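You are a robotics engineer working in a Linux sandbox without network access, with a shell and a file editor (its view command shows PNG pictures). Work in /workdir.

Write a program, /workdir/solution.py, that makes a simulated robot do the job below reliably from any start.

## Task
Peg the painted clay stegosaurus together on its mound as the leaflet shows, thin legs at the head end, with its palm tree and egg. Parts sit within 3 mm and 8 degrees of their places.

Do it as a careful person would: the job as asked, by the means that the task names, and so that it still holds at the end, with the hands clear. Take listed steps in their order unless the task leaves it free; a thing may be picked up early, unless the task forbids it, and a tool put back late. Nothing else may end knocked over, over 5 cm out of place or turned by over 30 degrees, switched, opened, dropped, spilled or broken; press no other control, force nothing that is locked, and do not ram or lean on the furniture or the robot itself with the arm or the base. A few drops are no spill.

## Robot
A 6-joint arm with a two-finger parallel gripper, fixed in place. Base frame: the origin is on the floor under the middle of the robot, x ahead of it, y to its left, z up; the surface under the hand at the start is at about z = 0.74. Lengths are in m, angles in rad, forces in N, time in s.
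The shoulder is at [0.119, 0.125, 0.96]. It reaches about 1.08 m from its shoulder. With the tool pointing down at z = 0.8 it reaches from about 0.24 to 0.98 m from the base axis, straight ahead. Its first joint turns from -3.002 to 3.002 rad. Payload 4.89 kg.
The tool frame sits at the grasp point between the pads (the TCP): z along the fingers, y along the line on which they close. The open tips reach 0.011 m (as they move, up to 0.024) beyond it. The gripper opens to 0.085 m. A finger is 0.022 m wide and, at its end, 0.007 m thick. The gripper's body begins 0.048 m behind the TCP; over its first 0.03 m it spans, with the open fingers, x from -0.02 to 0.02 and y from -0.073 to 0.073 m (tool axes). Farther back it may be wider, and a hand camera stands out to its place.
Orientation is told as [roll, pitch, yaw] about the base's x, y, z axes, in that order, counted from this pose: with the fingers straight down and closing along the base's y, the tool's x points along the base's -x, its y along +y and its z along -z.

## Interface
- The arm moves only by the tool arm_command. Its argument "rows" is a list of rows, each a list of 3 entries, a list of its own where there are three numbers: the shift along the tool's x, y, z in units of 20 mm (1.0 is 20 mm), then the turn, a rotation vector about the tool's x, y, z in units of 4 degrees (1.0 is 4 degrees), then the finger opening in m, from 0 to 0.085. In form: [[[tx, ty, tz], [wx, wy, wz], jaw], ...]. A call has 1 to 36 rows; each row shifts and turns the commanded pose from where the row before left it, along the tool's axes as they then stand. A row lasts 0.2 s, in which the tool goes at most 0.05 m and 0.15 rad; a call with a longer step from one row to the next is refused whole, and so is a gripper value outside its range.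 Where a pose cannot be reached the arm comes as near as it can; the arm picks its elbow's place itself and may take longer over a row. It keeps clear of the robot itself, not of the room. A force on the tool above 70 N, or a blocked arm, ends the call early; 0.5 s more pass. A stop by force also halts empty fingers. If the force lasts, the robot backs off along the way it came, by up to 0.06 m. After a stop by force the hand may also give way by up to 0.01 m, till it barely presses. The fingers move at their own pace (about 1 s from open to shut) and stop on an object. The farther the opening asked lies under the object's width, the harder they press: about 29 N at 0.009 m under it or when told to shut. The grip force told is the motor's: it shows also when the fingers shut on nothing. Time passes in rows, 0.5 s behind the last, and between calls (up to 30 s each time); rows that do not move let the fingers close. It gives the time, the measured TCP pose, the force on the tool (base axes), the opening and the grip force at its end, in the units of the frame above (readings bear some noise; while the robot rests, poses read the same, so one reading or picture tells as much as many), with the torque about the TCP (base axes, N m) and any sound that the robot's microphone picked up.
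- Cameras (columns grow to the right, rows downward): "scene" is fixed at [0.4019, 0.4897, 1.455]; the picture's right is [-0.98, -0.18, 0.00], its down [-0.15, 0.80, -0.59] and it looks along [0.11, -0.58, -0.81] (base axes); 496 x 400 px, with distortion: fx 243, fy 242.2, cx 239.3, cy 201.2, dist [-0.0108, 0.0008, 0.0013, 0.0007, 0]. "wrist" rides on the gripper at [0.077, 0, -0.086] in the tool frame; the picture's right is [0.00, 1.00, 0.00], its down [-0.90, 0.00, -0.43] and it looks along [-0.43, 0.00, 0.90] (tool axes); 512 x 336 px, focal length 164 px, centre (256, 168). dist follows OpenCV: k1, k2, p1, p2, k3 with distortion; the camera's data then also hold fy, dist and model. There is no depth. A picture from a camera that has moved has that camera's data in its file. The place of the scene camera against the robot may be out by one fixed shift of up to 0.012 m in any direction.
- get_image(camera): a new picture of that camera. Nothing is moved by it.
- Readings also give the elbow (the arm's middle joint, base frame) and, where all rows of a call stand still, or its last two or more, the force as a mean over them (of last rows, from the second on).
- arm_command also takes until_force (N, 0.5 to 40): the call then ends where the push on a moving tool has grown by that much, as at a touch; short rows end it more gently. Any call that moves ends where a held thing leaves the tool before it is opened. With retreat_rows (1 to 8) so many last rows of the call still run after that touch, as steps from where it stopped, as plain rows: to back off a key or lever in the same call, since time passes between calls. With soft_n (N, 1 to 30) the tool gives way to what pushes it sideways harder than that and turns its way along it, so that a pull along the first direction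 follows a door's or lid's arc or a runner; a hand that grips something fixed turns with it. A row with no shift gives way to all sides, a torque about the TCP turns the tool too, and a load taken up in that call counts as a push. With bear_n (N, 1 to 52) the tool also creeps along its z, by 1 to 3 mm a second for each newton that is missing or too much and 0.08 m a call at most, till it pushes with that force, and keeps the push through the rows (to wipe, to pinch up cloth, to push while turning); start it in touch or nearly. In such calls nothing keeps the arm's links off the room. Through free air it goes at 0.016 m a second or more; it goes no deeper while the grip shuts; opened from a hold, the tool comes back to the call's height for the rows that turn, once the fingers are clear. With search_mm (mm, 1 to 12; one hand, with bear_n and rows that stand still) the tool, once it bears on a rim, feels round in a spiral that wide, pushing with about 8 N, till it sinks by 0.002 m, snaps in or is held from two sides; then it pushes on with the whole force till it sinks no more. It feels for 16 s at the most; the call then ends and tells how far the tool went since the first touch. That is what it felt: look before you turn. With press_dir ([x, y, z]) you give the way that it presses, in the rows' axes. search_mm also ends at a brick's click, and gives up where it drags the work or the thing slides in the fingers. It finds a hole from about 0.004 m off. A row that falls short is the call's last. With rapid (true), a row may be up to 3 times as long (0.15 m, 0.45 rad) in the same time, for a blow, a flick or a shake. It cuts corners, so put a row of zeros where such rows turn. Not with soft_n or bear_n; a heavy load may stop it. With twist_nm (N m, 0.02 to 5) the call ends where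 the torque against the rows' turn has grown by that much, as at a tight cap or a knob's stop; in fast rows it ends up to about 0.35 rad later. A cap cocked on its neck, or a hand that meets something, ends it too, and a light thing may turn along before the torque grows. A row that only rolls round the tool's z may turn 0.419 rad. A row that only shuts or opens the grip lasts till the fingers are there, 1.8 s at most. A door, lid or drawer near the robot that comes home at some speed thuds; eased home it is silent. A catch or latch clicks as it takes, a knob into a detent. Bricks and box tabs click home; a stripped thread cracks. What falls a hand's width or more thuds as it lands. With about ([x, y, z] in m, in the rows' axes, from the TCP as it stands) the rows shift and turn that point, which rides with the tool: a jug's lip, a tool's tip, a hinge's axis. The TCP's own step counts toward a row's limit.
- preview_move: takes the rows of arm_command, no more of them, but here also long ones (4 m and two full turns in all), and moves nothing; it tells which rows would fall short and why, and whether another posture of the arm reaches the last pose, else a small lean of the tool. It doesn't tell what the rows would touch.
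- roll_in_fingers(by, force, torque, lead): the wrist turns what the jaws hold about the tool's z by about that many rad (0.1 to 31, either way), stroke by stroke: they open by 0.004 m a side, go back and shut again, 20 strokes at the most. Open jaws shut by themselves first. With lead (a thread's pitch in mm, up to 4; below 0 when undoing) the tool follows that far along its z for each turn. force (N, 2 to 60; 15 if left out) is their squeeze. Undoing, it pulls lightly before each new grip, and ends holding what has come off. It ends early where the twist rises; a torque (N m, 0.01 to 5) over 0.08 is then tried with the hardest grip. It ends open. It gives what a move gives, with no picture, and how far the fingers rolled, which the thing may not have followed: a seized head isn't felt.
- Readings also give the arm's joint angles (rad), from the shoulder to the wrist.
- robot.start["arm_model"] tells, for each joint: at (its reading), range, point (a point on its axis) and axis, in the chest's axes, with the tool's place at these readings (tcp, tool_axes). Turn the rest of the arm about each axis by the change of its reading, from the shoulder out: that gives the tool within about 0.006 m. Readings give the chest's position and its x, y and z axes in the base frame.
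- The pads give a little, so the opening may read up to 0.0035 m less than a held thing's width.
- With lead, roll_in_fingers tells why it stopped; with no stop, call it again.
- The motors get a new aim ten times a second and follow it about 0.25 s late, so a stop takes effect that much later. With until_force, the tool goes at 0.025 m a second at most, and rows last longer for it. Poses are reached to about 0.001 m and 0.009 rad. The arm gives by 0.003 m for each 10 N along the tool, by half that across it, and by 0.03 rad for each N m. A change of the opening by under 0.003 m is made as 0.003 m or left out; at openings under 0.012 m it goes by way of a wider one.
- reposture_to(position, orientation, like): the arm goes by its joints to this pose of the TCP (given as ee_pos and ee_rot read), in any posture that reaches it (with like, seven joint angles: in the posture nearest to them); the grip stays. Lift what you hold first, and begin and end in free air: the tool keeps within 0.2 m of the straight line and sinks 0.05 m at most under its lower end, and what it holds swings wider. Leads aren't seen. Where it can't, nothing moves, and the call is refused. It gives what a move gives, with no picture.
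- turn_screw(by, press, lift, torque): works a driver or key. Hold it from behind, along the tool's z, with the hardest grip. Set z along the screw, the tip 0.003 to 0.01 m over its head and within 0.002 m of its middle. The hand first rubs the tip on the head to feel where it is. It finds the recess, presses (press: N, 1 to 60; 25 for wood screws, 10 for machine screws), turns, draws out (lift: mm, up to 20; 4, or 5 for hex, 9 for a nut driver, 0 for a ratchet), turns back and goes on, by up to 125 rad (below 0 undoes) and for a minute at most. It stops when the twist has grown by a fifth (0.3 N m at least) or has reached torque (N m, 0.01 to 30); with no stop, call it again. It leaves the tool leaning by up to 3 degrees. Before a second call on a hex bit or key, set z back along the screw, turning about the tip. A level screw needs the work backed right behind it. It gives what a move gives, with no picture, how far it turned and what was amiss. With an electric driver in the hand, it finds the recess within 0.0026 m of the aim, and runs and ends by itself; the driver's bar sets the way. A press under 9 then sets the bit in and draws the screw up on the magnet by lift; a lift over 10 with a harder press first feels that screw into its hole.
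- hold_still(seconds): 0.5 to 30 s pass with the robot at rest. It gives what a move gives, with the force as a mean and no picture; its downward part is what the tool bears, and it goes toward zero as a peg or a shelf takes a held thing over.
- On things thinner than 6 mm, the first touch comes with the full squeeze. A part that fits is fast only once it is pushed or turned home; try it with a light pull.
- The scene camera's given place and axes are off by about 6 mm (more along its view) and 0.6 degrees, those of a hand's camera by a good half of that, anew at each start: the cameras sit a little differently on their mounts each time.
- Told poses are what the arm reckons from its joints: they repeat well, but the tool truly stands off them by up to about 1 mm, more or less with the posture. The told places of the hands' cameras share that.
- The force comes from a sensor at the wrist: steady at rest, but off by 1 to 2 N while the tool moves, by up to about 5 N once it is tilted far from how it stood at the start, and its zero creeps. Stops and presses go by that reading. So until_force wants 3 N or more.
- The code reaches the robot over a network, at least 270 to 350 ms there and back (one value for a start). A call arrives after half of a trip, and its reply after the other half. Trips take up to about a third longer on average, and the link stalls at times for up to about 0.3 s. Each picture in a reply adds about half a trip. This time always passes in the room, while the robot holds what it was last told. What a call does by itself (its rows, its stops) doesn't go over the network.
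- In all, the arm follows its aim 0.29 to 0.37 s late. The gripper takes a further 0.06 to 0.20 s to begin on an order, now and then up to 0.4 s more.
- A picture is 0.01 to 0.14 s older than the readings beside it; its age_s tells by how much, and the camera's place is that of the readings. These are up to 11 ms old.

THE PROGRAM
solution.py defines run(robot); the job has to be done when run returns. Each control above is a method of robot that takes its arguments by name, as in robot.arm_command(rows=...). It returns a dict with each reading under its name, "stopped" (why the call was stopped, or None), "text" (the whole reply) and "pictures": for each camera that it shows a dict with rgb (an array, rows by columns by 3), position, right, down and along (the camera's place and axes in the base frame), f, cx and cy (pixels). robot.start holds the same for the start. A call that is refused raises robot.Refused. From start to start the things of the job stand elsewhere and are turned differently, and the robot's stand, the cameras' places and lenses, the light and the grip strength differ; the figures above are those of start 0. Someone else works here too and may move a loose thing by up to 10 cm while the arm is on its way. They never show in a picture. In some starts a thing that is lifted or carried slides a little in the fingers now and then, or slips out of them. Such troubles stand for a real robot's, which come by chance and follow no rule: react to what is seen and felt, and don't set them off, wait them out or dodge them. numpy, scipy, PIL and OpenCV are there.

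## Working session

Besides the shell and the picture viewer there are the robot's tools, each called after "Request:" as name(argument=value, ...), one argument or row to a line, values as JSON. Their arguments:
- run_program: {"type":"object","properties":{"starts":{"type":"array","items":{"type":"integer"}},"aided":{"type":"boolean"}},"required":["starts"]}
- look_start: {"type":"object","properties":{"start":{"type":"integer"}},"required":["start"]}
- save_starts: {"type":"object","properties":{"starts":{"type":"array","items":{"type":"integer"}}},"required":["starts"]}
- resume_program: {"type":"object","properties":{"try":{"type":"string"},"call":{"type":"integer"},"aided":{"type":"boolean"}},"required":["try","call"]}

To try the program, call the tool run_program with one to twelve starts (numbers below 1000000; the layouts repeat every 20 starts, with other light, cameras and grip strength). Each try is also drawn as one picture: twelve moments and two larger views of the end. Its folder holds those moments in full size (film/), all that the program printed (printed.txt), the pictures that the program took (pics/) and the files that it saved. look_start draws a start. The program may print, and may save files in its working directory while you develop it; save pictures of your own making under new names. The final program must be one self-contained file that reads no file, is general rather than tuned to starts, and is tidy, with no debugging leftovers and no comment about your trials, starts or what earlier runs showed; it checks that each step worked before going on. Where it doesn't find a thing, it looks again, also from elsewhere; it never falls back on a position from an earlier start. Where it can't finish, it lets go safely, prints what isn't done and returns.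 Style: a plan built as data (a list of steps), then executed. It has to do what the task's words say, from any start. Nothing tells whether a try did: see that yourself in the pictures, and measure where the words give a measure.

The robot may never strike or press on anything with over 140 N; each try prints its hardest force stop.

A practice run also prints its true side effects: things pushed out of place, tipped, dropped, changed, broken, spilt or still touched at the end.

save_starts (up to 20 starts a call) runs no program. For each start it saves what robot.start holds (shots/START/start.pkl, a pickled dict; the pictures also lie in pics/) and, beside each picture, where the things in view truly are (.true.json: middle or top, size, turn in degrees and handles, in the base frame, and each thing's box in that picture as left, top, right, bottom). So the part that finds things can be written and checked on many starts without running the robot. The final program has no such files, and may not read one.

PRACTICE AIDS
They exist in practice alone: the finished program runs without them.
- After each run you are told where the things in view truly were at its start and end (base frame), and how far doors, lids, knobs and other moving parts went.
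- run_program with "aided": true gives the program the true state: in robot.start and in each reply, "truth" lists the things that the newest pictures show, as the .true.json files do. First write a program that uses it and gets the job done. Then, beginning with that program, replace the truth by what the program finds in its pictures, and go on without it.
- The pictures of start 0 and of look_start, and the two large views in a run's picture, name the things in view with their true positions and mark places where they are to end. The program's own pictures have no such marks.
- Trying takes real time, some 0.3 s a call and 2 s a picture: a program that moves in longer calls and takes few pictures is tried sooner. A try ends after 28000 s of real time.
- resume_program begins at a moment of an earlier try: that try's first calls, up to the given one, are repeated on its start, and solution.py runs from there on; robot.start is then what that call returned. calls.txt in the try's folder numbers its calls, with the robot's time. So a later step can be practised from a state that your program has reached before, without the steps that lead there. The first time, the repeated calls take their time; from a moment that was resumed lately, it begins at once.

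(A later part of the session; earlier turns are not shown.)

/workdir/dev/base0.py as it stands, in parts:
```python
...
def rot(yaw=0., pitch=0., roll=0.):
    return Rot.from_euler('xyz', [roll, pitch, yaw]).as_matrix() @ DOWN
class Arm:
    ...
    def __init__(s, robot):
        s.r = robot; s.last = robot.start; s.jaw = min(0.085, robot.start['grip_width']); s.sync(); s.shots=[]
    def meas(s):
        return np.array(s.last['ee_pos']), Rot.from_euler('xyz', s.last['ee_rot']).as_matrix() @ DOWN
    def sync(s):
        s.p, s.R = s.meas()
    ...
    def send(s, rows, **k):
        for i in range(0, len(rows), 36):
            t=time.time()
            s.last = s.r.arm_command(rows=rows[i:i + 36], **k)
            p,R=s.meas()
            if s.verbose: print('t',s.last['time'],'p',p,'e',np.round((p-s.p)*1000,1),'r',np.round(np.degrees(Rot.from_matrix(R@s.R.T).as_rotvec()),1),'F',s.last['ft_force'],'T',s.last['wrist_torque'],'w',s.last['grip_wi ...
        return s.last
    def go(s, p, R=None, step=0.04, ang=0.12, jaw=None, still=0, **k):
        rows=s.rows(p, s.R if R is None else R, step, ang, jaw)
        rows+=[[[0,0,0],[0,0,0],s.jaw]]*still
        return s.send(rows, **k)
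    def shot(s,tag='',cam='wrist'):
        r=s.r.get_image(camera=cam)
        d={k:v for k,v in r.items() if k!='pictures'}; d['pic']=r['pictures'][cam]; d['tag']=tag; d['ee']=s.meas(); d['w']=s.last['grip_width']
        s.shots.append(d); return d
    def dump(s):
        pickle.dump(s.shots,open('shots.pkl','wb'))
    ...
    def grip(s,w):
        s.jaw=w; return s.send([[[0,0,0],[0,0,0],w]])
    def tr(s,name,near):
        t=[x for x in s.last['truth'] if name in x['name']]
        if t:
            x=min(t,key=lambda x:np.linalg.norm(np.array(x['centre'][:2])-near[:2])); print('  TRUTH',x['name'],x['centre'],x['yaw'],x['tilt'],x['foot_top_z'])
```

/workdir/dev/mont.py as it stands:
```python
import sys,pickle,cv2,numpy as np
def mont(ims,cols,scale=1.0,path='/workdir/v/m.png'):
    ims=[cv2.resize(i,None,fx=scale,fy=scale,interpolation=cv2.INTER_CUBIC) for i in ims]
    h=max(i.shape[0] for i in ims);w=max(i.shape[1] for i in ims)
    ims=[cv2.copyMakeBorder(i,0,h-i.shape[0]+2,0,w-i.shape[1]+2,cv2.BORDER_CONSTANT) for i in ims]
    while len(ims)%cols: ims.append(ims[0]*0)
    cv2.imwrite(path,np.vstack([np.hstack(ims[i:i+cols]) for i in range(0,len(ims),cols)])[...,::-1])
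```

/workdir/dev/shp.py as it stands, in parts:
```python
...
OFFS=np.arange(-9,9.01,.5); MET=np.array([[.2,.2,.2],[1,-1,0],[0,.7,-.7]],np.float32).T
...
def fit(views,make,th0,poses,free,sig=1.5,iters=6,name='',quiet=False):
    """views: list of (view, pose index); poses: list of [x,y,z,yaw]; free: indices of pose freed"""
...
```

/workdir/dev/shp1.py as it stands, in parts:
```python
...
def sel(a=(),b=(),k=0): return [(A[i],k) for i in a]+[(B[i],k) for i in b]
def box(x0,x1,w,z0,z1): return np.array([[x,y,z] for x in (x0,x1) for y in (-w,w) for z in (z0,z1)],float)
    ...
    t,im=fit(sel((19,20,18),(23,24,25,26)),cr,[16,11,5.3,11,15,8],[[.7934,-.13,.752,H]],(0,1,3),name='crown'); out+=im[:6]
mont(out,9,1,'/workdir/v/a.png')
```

View /workdir/v/a.png

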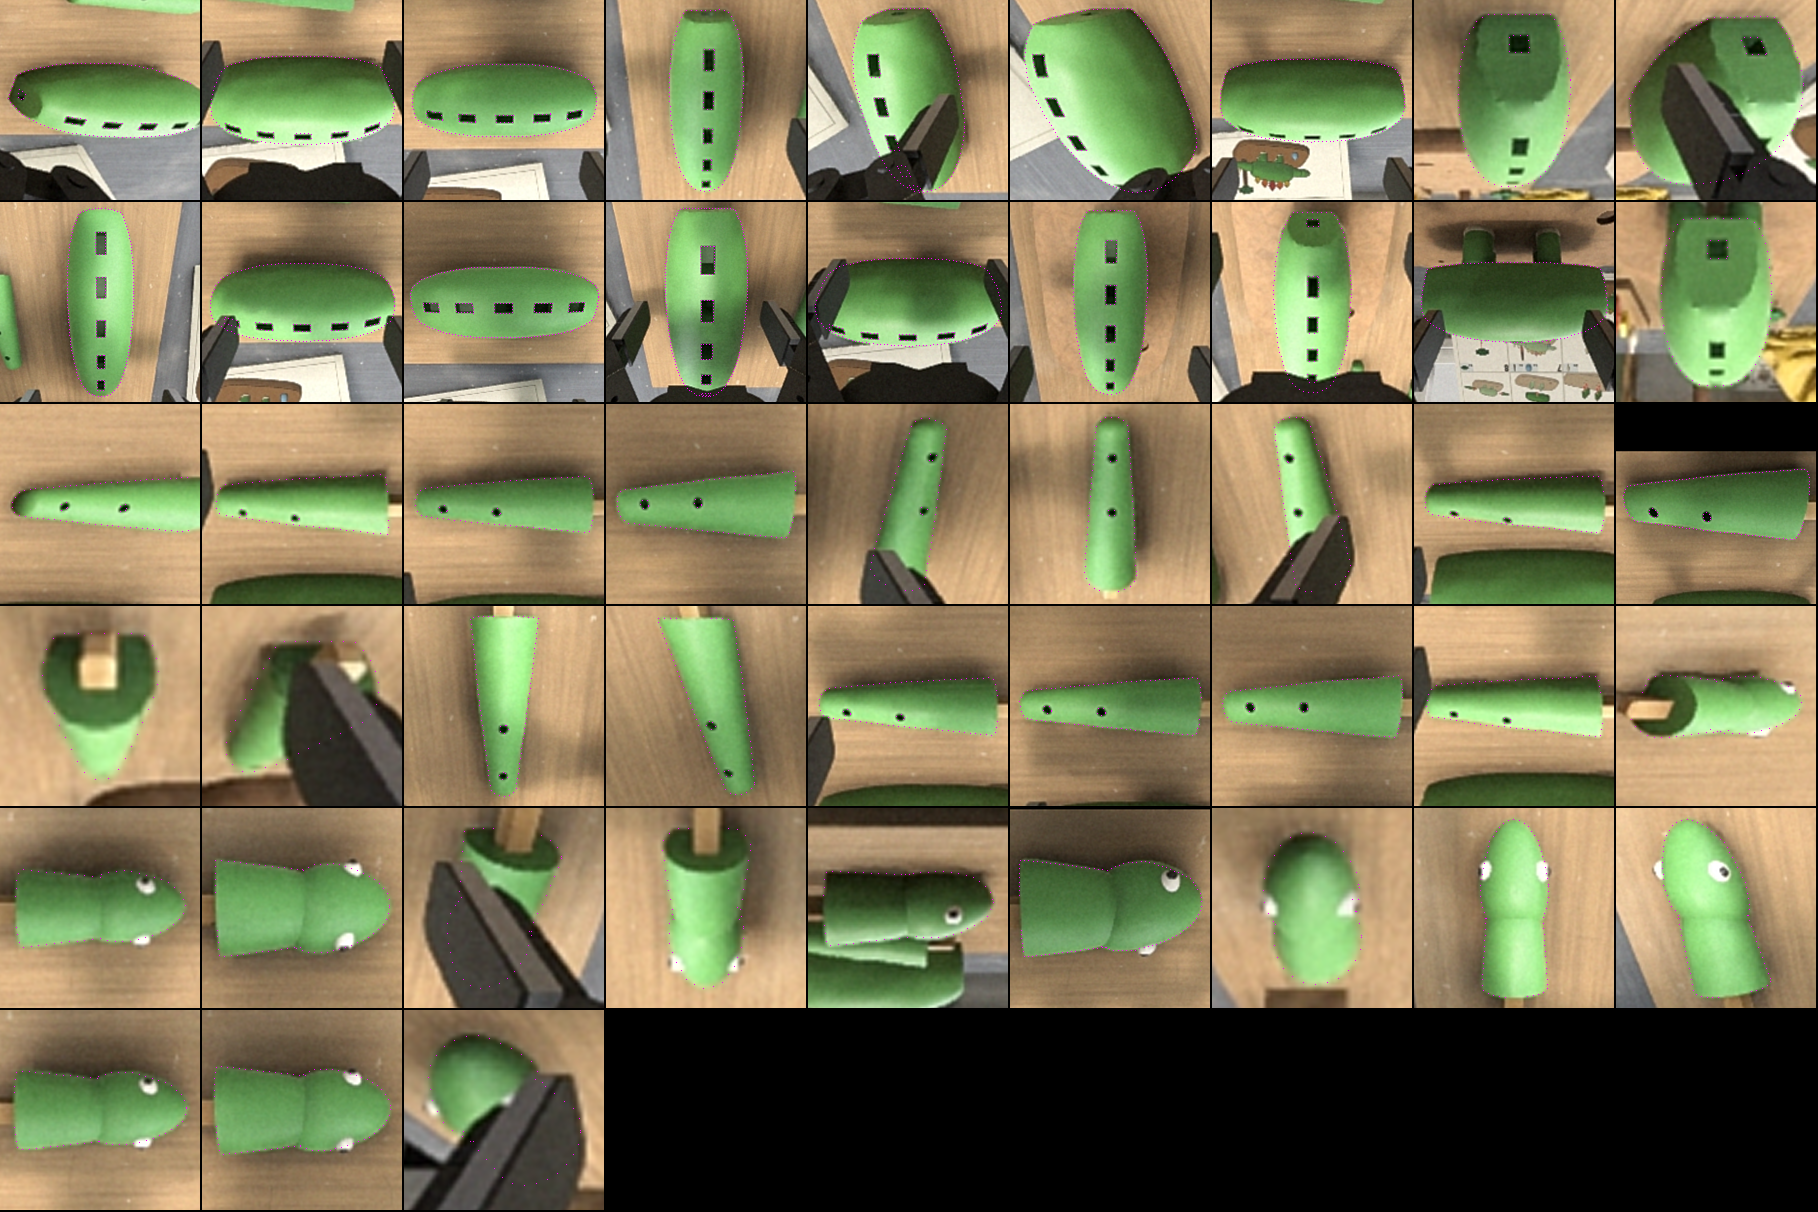

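```bash
cd /workdir/dev; python3 - <<'EOF'
s=open('shp.py').read()
s=s.replace("        else:\n            mem=","        elif paint=='any': gate=np.ones((len(uv),len(OFFS)-8))\n        else:\n            mem=")
open('shp.py','w').write(s)
s=open('shp1.py').read()
s=s.replace("mont(out,9","""if 'peg' in which:
    pg=lambda t:[('any',box(t[0],t[1],t[2],t[3]-t[4],t[3]+t[4]))]
    t,im=fit(sel((11,12),(11,13,15,16,19,20,21,10)),pg,[0,16,4,11,4],[[.6787,.4001,.752,H]],(0,),name='tailpeg'); out+=im
    t,im=fit(sel((9,11,14,15),(9,10,17,18,19)),pg,[-16,0,4,11,4],[[.5886,.3552,.752,H]],(0,),name='headpeg'); out+=im
mont(out,9""")
open('shp1.py','w').write(s)
EOF
time python3 shp1.py leg plate small peg; python3 -c "
import cv2;a=cv2.imread('/workdir/v/a.png');cv2.imwrite('/workdir/v/a.png',cv2.resize(a,None,fx=.8,fy=.8,interpolation=cv2.INTER_AREA))"
```

```text
leg n 1164 med 0.171 th [18.26, 12.83, 12.31, 46.13] dpose [ 0.35  0.27 -0.   -0.    0.39  0.19 -0.   -0.  ]
leg n 904 med 0.154 th [18.28, 9.81, 9.33, 46.0] dpose [ 0.38  0.26  0.    0.    0.36  0.15 -0.   -0.  ]
yellow n 610 med 0.268 th [5.68, 9.46, 24.33, 35.4, 3.06] dpose [ 0.09  0.21  0.    0.21  0.05  0.19 -0.   -0.2 ]
orange n 679 med 0.267 th [5.19, 11.09, 26.49, 40.16, 3.32] dpose [ 0.02  0.24 -0.   -0.14 -0.    0.06 -0.   -0.03]
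red n 474 med 0.192 th [5.61, 12.47, 29.61, 47.22, 3.05] dpose [ 0.12  0.28 -0.    0.32]
spike n 421 med 0.152 th [17.16, 4.98, 6.24, 5.94, 4.02, 43.73] dpose [ 0.22  0.41 -0.    0.    0.15  0.16  0.   -0.  ]
egg n 364 med 0.191 th [5.29, 8.54, 9.59, 9.61, 7.72, 5.37, 28.46] dpose [ 0.02  0.22  0.   -0.  ]
trunk n 1101 med 0.273 th [8.61, 7.9, 6.85, 110.19] dpose [-0.01  0.23  0.   -0.  ]
crown n 717 med 0.165 th [17.85, 8.81, 5.23, 11.44, 15.81, 8.37] dpose [ 0.14  0.2   0.   -0.03]
tailpeg n 362 med 0.243 th [0.35, 17.55, 4.07, 15.09, 0.27] dpose [-0.15  0.    0.   -0.  ]
headpeg n 349 med 0.293 th [-17.07, -1.23, 4.06, 11.8, 4.22] dpose [-0.08 -0.    0.   -0.  ]
real	0m5.382s
user	0m4.646s
sys	0m0.839s
```

View /workdir/v/a.png

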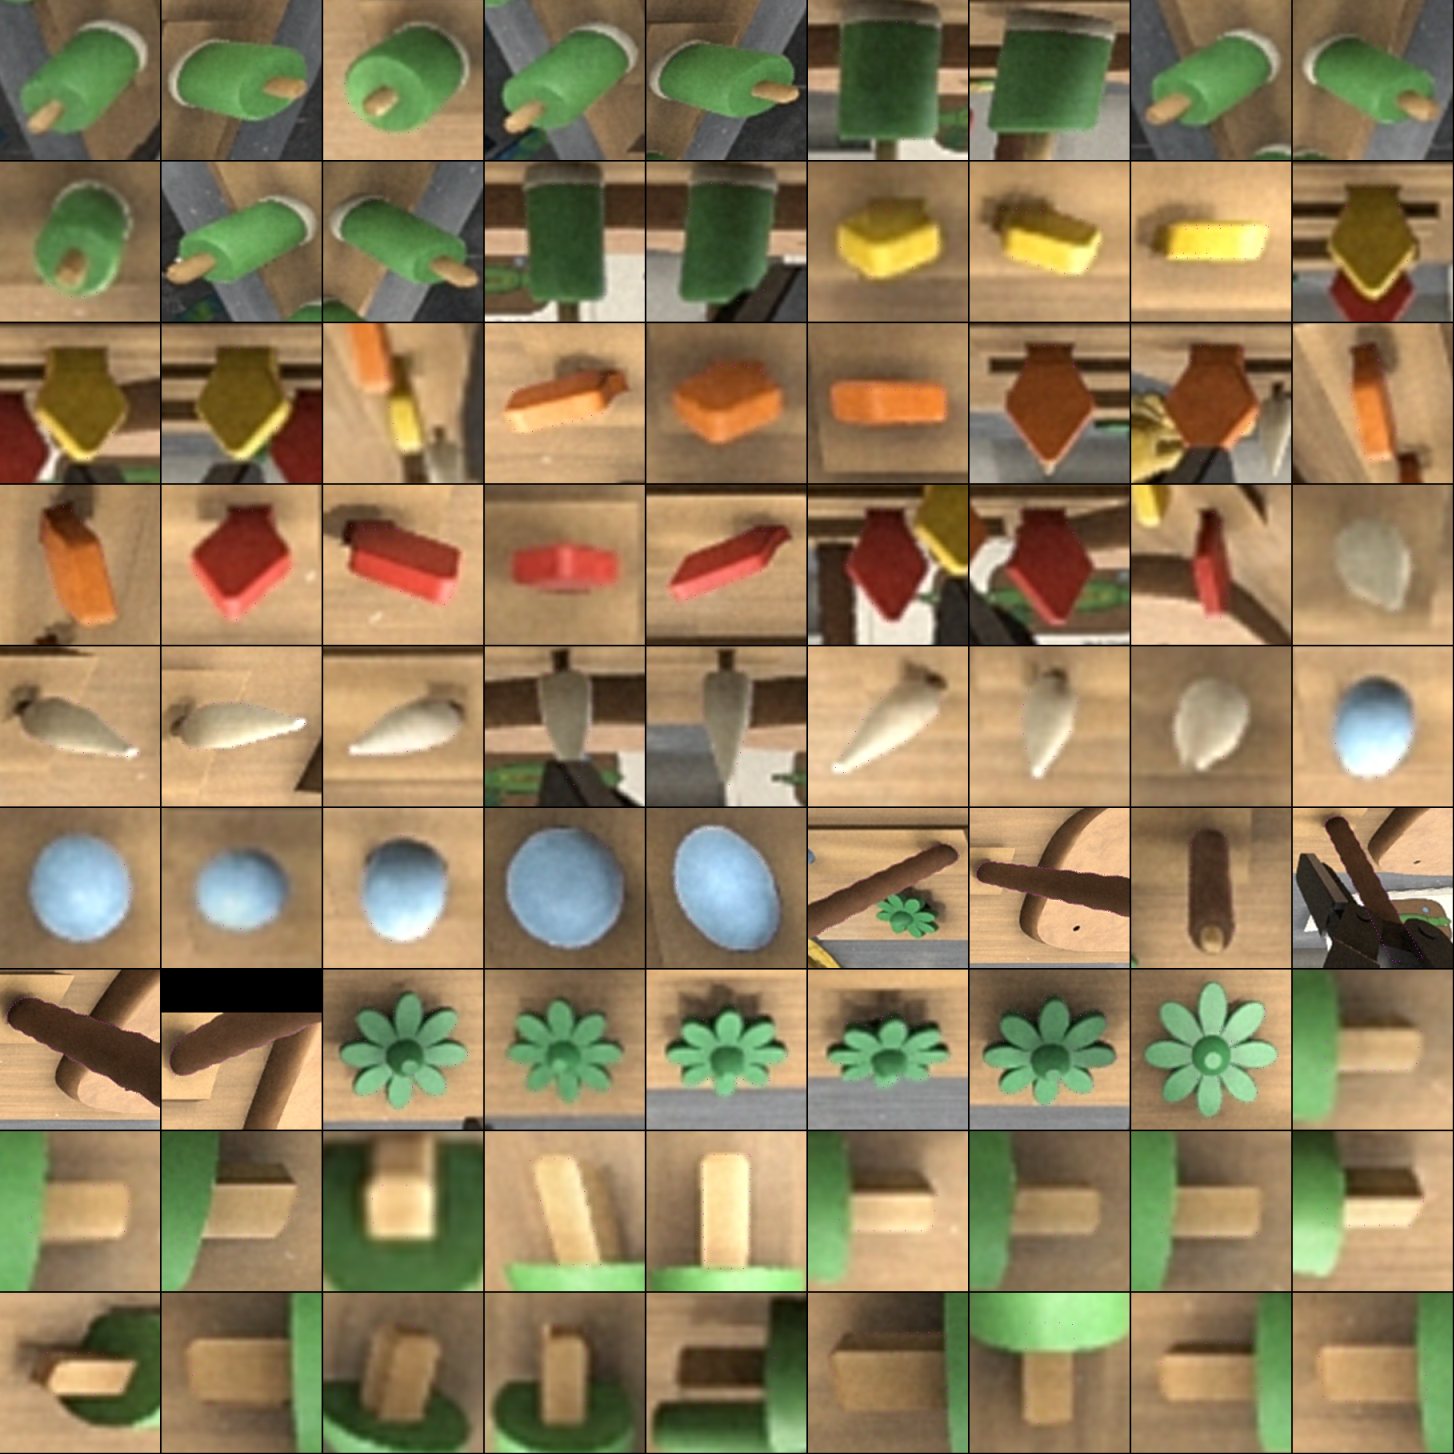

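```bash
cd /workdir
cat > dev/e4.py <<'EOF'
def run(robot):
    a=Arm(robot)
    H=np.pi/2
    def mv(p,R,**k):
        a.go(p,R,ang=.14,**k); a.sync(); a.go(p,R,still=1)
    def pick(p,R,op,up,name):
        a.verbose=False
        a.go([p[0],p[1],up],R,jaw=op,ang=.14); a.sync(); mv(p,R,step=.02); a.grip(0.0); print(name,'grip',a.last['grip_width'],a.last['ft_force'],a.meas()[0]); a.shot(name+' gripped')
        a.go([p[0],p[1],up],step=0.02,still=2); a.shot(name+' lifted'); print(a.last['ft_force']); a.tr(name,np.array(p[:2]))
    def put(p,R,d,dist,up,op,name,lim=5):
        p=np.array(p);d=np.array(d,float); q=p-d*dist
        a.go([q[0],q[1],up],R,ang=.14); a.sync(); mv(q,R,step=.02); a.shot(name+' over')
        a.verbose=True
        f0=np.array(a.last['ft_force'])
        a.go(p+d*0.006,R,step=0.002,until_force=lim); print('   short by',(p-a.meas()[0])@d*1000)
        a.verbose=False
        a.shot(name+' in'); a.sync(); a.go(a.p,still=1); a.tr(name,p)
        a.grip(op); a.go([p[0],p[1],up],step=0.02); a.shot(name+' after'); a.go(a.p,still=1); a.tr(name,p)
    bx,by=0.7394,0.1210
    pick([.5886,.3822,.7785],rot(H),.05,.88,'head')
    put([bx,by+.072+.027,.8347],rot(H),[0,-1,0],.023,.9,.05,'head')
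    pick([.6786,.3701,.7780],rot(H),.05,.91,'tail')
    put([bx,by-.072-.030,.8347],rot(H),[0,1,0],.023,.92,.05,'tail')
    a.go([.65,0,.96])
    for name,(x,y),dy,zs,gz in (('yellow',(.5835,-.0648),.052,50.4,.795),('orange',(.5834,-.1249),.027,55.4,.797),('red',(.6435,-.0648),0,56.6,.80),('orange',(.5834,-.1848),-.027,55.4,.797),('yellow',(.6435,-.1248),-.052,50.4,.795)):
        pick([x,y,gz],rot(H),.028,.95,name)
        put([bx,by+dy,gz+.806+zs/1000-.766],rot(H),[0,0,-1],.02,.95,.022,name)
    for (x,y),dy,zs in (((.5786,-.0047),-.048,20.7),((.6436,-.1848),-.076,16.6)):
        pick([x,y,.7935],rot(H),.03,.95,'spike')
        put([bx,by-.072+dy,.7935+.8087+zs/1000-.766],rot(H),[0,0,-1],.022,.95,.026,'spike')
    a.go([.68,-.15,.96],rot(0))
    pick([.7284,-.1848,.7915],rot(0),.04,.95,'egg')
    a.go([.68,-.15,.96],rot(0))
    put([.6975,.195,.7975],rot(0),[0,0,-1],.016,.96,.034,'egg')
    pick([.7284,-.0648,.86],rot(0),.04,1.04,'trunk')
    put([.7815,.0382,.866],rot(0),[0,0,-1],.02,1.02,.034,'trunk')
    pick([.7935,-.1298,.7785],rot(0),.075,.96,'crown')
    put([.7815,.0382,.7785+.870-.752],rot(0),[0,0,-1],.02,.98,.075,'crown')
    a.go([.62,.1,.97],rot(0,-.5)); a.go([.62,.1,.87]); a.shot('end')
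    a.dump()
EOF
cat dev/base0.py dev/e4.py > solution.py
```

```text
(no output)
```

Request:
resume_program(
  try="005_start0",
  call=143,
  aided=true,
)

```text
start 0: the program ran to its end; ended at 608 s after 222 calls; force stops 0; side effects: none; picture: runs/006_start0/film.png
truly, at the start (base frame, m): thin green leg middle [0.578, 0.225, 0.782], turned -90.0 degrees; thin green leg middle [0.578, 0.125, 0.782], turned -90.0 degrees; thick green leg middle [0.578, 0.075, 0.782], turned -90.0 degrees; thick green leg middle [0.578, 0.175, 0.782], turned -90.0 degrees; green dinosaur body middle [0.773, 0.365, 0.78], turned -90.0 degrees; green dinosaur head middle [0.588, 0.378, 0.765], turned -90.0 degrees; green dinosaur tail middle [0.678, 0.363, 0.764], turned -90.0 degrees; yellow back plate middle [0.583, -0.065, 0.771], turned -90.0 degrees; orange back plate middle [0.583, -0.185, 0.774], turned -90.0 degrees; red back plate middle [0.643, -0.065, 0.778], turned -90.0 degrees; orange back plate middle [0.583, -0.125, 0.774], turned -90.0 degrees; yellow back plate middle [0.643, -0.125, 0.771], turned -90.0 degrees; cream tail spike middle [0.643, -0.185, 0.774], turned -90.0 degrees; brown palm trunk middle [0.728, -0.065, 0.814], turned -90.0 degrees; green palm crown middle [0.793, -0.13, 0.765], turned -90.0 degrees; blue clay egg middle [0.728, -0.185, 0.772], turned -90.0 degrees
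truly, at the end (base frame, m): thin green leg middle [0.723, 0.15, 0.788], turned -90.0 degrees; thick green leg middle [0.723, 0.091, 0.788], turned -88.0 degrees; green dinosaur body middle [0.739, 0.121, 0.834], turned -90.0 degrees; green dinosaur head middle [0.739, 0.216, 0.821], turned -90.0 degrees; green dinosaur tail middle [0.743, -0.017, 0.782], turned -70.0 degrees; yellow back plate middle [0.739, 0.173, 0.86], turned -89.0 degrees; orange back plate middle [0.739, 0.094, 0.869], turned -90.0 degrees; red back plate middle [0.739, 0.121, 0.875], turned -89.0 degrees; orange back plate middle [0.739, 0.148, 0.869], turned -90.0 degrees; yellow back plate middle [0.74, 0.069, 0.86], turned -89.0 degrees; cream tail spike middle [0.696, -0.092, 0.758], turned 146.0 degrees; cream tail spike middle [0.734, -0.019, 0.758], turned 53.0 degrees; brown palm trunk middle [0.781, 0.038, 0.82], turned -90.0 degrees; green palm crown middle [0.781, 0.038, 0.885], turned -90.0 degrees; blue clay egg middle [0.704, 0.195, 0.779], turned -91.0 degrees; figure parts board middle [0.688, 0.12, 0.753], turned -90.0 degrees
 0.01] w 0.012 29.3  {'until_force': 5}
   short by -6.199999999999761
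  TRUTH cream tail spike [0.739, 0.001, 0.831] -90.0 4 [0.809, 0.853]
  TRUTH cream tail spike [0.733, -0.019, 0.758] 53.0 93 [0.748, 0.767]
spike grip 0.012 [0.1, -0.5, -0.4] [ 0.6438 -0.185   0.7934]
[0.4, -0.5, -0.8]
  TRUTH cream tail spike [0.644, -0.184, 0.932] -90.0 2 [0.91, 0.954]
t 498.9 p [ 0.7396 -0.0268  0.8468] e [0.2 0.2 0. ] r [ 0.  -0.4  0. ] F [0.2, 0.3, 0.0] T [-0.04, 0.02, 0.0] w 0.012 28.6  {'until_force': 5}
   short by -5.999999999999783
  TRUTH cream tail spike [0.74, -0.027, 0.828] -90.0 1 [0.806, 0.849]
  TRUTH cream tail spike [0.734, -0.019, 0.758] 53.0 93 [0.748, 0.767]
egg grip 0.0196 [0.4, -1.2, -0.1] [ 0.729  -0.1848  0.7925]
[0.1, 0.0, -1.1]
  TRUTH blue clay egg [0.727, -0.184, 0.93] -90.0 0 [0.917, 0.944]
t 533.1 p [0.6983 0.195  0.8052] e [ 0.8  0.  13.7] r [ 0.   0.  -0.1] F [0.1, -0.1, -0.1] T [0.0, -0.01, 0.0] w 0.0196 28.6 stopped in row 7: the force on the tool changed by as much as was asked; the commanded pose now lies on the row's line, as far along as the tool got {'until_force': 5}
   short by 7.70000000000004
  TRUTH blue clay egg [0.696, 0.195, 0.785] -90.0 1 [0.772, 0.799]
  TRUTH blue clay egg [0.704, 0.195, 0.779] -92.0 62 [0.764, 0.794]
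trunk grip 0.0152 [0.2, 0.2, -0.7] [ 0.7285 -0.0651  0.8602]
[-0.1, -0.4, -1.4]
  TRUTH brown palm trunk [0.728, -0.065, 0.994] -90.0 0 [0.934, 1.055]
t 563.9 p [0.7817 0.0379 0.8662] e [ 0.2 -0.3  6.2] r [-0.2 -0.1 -0.1] F [0.6, -0.3, 0.0] T [0.1, 0.02, 0.01] w 0.0152 28.7 stopped in row 14: the force on the tool changed by as much as was asked; the commanded pose now lies on the row's line, as far along as the tool got {'until_force': 5}
   short by 0.19999999999997797
  TRUTH brown palm trunk [0.781, 0.038, 0.821] -91.0 0 [0.76, 0.881]
  TRUTH brown palm trunk [0.781, 0.038, 0.82] -90.0 0 [0.76, 0.881]
crown grip 0.054 [0.3, 0.1, 2.4] [ 0.7932 -0.1307  0.7789]
[0.2, 0.0, -1.0]
  TRUTH green palm crown [0.793, -0.13, 0.945] -90.0 0 [0.932, 0.958]
t 596.6 p [0.782  0.0381 0.899 ] e [ 0.5 -0.1  8.5] r [-0.1  0.   0. ] F [0.0, -0.2, 0.3] T [0.03, 0.02, 0.01] w 0.054 28.7 stopped in row 13: the force on the tool changed by as much as was asked; the commanded pose now lies on the row's line, as far along as the tool got {'until_force': 5}
   short by 2.5000000000001688
  TRUTH green palm crown [0.782, 0.038, 0.885] -90.0 0 [0.872, 0.898]
  TRUTH green palm crown [0.781, 0.038, 0.885] -90.0 0 [0.872, 0.898]
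```

```bash
cd /workdir; cut -c1-125 runs/006_start0/printed.txt | head -48; python3 - <<'EOF'
import sys; sys.path.insert(0,'/workdir/dev')
from mont import *
S=pickle.load(open('/workdir/runs/006_start0/shots.pkl','rb'))
print([(i,s['tag']) for i,s in enumerate(S)])
I=[s['pic']['rgb'] for s in S]
mont([I[i][60:320,156:356] for i in (0,1,2,3,5,6,7,8,11,12,21,22,36,37,45,46,47,49,51,52,56,57,58,59)],8,1.0,'/workdir/v/a.png')
EOF
```

```text
head grip 0.0256 [-0.3, -0.1, -0.2] [0.589  0.3823 0.7782]
[-0.1, -0.4, -1.2]
  TRUTH green dinosaur head [0.587, 0.378, 0.866] -91.0 0 [0.853, 0.879]
t 265.1 p [0.7397 0.2161 0.8357] e [0.3 2.1 1. ] r [-0.   0.2  0.1] F [0.1, 3.2, 1.0] T [-0.01, -0.06, 0.04] w 0.0256 29.4  {
   short by -3.9000000000000146
  TRUTH green dinosaur head [0.739, 0.212, 0.823] -91.0 0 [0.809, 0.836]
  TRUTH green dinosaur head [0.739, 0.216, 0.821] -90.0 2 [0.806, 0.835]
tail grip 0.0256 [0.0, 0.0, -0.3] [0.6784 0.3699 0.7782]
[0.1, -0.5, -1.0]
  TRUTH green dinosaur tail [0.678, 0.363, 0.897] -91.0 0 [0.884, 0.909]
t 293.4 p [0.7396 0.0042 0.8355] e [  0.2 -20.8   0.8] r [-0.1 -0.2  0.1] F [0.1, -2.3, -0.6] T [-0.01, -0.03, -0.01] w 0.025
   short by 14.800000000000004
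  TRUTH green dinosaur tail [0.74, -0.002, 0.825] -90.0 10 [0.803, 0.847]
  TRUTH green dinosaur tail [0.743, -0.017, 0.783] -70.0 7 [0.763, 0.802]
yellow grip 0.0072 [-0.9, -0.3, -0.1] [ 0.5837 -0.0644  0.7947]
[-0.2, -0.4, -0.8]
  TRUTH yellow back plate [0.584, -0.065, 0.927] -90.0 1 [0.909, 0.944]
t 324.0 p [0.7397 0.1725 0.8829] e [ 0.3 -0.5  3.5] r [0.  0.  0.1] F [-0.2, -0.6, 0.3] T [0.08, 0.0, 0.01] w 0.0072 28.5 sto
   short by -2.4999999999999467
  TRUTH yellow back plate [0.739, 0.172, 0.86] -90.0 1 [0.842, 0.877]
  TRUTH yellow back plate [0.739, 0.172, 0.86] -90.0 0 [0.842, 0.877]
orange grip 0.0068 [-0.3, -0.3, -0.7] [ 0.5831 -0.1247  0.7971]
[-0.3, -0.5, -0.8]
  TRUTH orange back plate [0.584, -0.124, 0.927] -90.0 0 [0.907, 0.948]
t 353.6 p [0.7386 0.1477 0.8921] e [-0.8 -0.3  5.7] r [-0.2  0.  -0.3] F [-0.1, -0.7, 0.5] T [0.08, -0.06, 0.01] w 0.0068 28.
   short by -0.300000000000078
  TRUTH orange back plate [0.739, 0.148, 0.869] -90.0 0 [0.849, 0.89]
  TRUTH orange back plate [0.739, 0.148, 0.869] -90.0 0 [0.849, 0.889]
red grip 0.0068 [-0.7, -0.2, -0.2] [ 0.6437 -0.0647  0.7999]
[0.1, 0.1, -1.1]
  TRUTH red back plate [0.644, -0.064, 0.927] -90.0 0 [0.903, 0.95]
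t 382.0 p [0.7394 0.1207 0.8968] e [ 0.  -0.3  6.2] r [0.  0.  0.2] F [0.2, -0.5, 0.1] T [0.08, 0.01, 0.01] w 0.0068 28.8 sto
   short by 0.19999999999997797
  TRUTH red back plate [0.739, 0.121, 0.875] -90.0 0 [0.851, 0.898]
  TRUTH red back plate [0.739, 0.121, 0.875] -90.0 0 [0.851, 0.898]
orange grip 0.0068 [-0.6, -0.3, -0.4] [ 0.5839 -0.1849  0.7974]
[-0.2, -0.4, -0.9]
  TRUTH orange back plate [0.584, -0.184, 0.927] -90.0 0 [0.907, 0.947]
t 411.6 p [0.739  0.0941 0.8923] e [-0.4  0.1  5.9] r [-0.  -0.1 -0.1] F [0.0, -0.1, 0.7] T [0.0, -0.05, 0.0] w 0.0068 29.1 s
   short by -0.10000000000010001
  TRUTH orange back plate [0.739, 0.094, 0.869] -90.0 0 [0.849, 0.889]
  TRUTH orange back plate [0.739, 0.094, 0.869] -90.0 0 [0.849, 0.889]
yellow grip 0.0068 [-0.1, -0.4, 0.0] [ 0.643  -0.1252  0.7945]
[0.3, -0.3, -0.9]
  TRUTH yellow back plate [0.643, -0.124, 0.927] -90.0 1 [0.91, 0.945]
t 440.5 p [0.7398 0.0686 0.8828] e [ 0.4 -0.4  3.4] r [0.1 0.  0.3] F [0.0, -0.3, 0.5] T [0.03, 0.02, 0.01] w 0.0072 28.6 sto
   short by -2.5999999999999357
  TRUTH yellow back plate [0.74, 0.069, 0.86] -89.0 1 [0.842, 0.877]
[(0, 'head gripped'), (1, 'head lifted'), (2, 'head over'), (3, 'head in'), (4, 'head after'), (5, 'tail gripped'), (6, 'tail lifted'), (7, 'tail over'), (8, 'tail in'), (9, 'tail after'), (10, 'yellow gripped'), (11, 'yellow lifted'), (12, 'yellow over'), (13, 'yellow in'), (14, 'yellow after'), (15, 'orange gripped'), (16, 'orange lifted'), (17, 'orange over'), (18, 'orange in'), (19, 'orange after'), (20, 'red gripped'), (21, 'red lifted'), (22, 'red over'), (23, 'red in'), (24, 'red after'), (25, 'orange gripped'), (26, 'orange lifted'), (27, 'orange over'), (28, 'orange in'), (29, 'orange after'), (30, 'yellow gripped'), (31, 'yellow lifted'), (32, 'yellow over'),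 (33, 'yellow in'), (34, 'yellow after'), (35, 'spike gripped'), (36, 'spike lifted'), (37, 'spike over'), (38, 'spike in'), (39, 'spike after'), (40, 'spike gripped'), (41, 'spike lifted'), (42, 'spike over'), (43, 'spike in'), (44, 'spike after'), (45, 'egg gripped'), (46, 'egg lifted'), (47, 'egg over'), (48, 'egg in'), (49, 'egg after'), (50, 'trunk gripped'), (51, 'trunk lifted'), (52, 'trunk over'), (53, 'trunk in'), (54, 'trunk after'), (55, 'crown gripped'), (56, 'crown lifted'), (57, 'crown over'), (58, 'crown in'), (59, 'crown after'), (60, 'end')]
```

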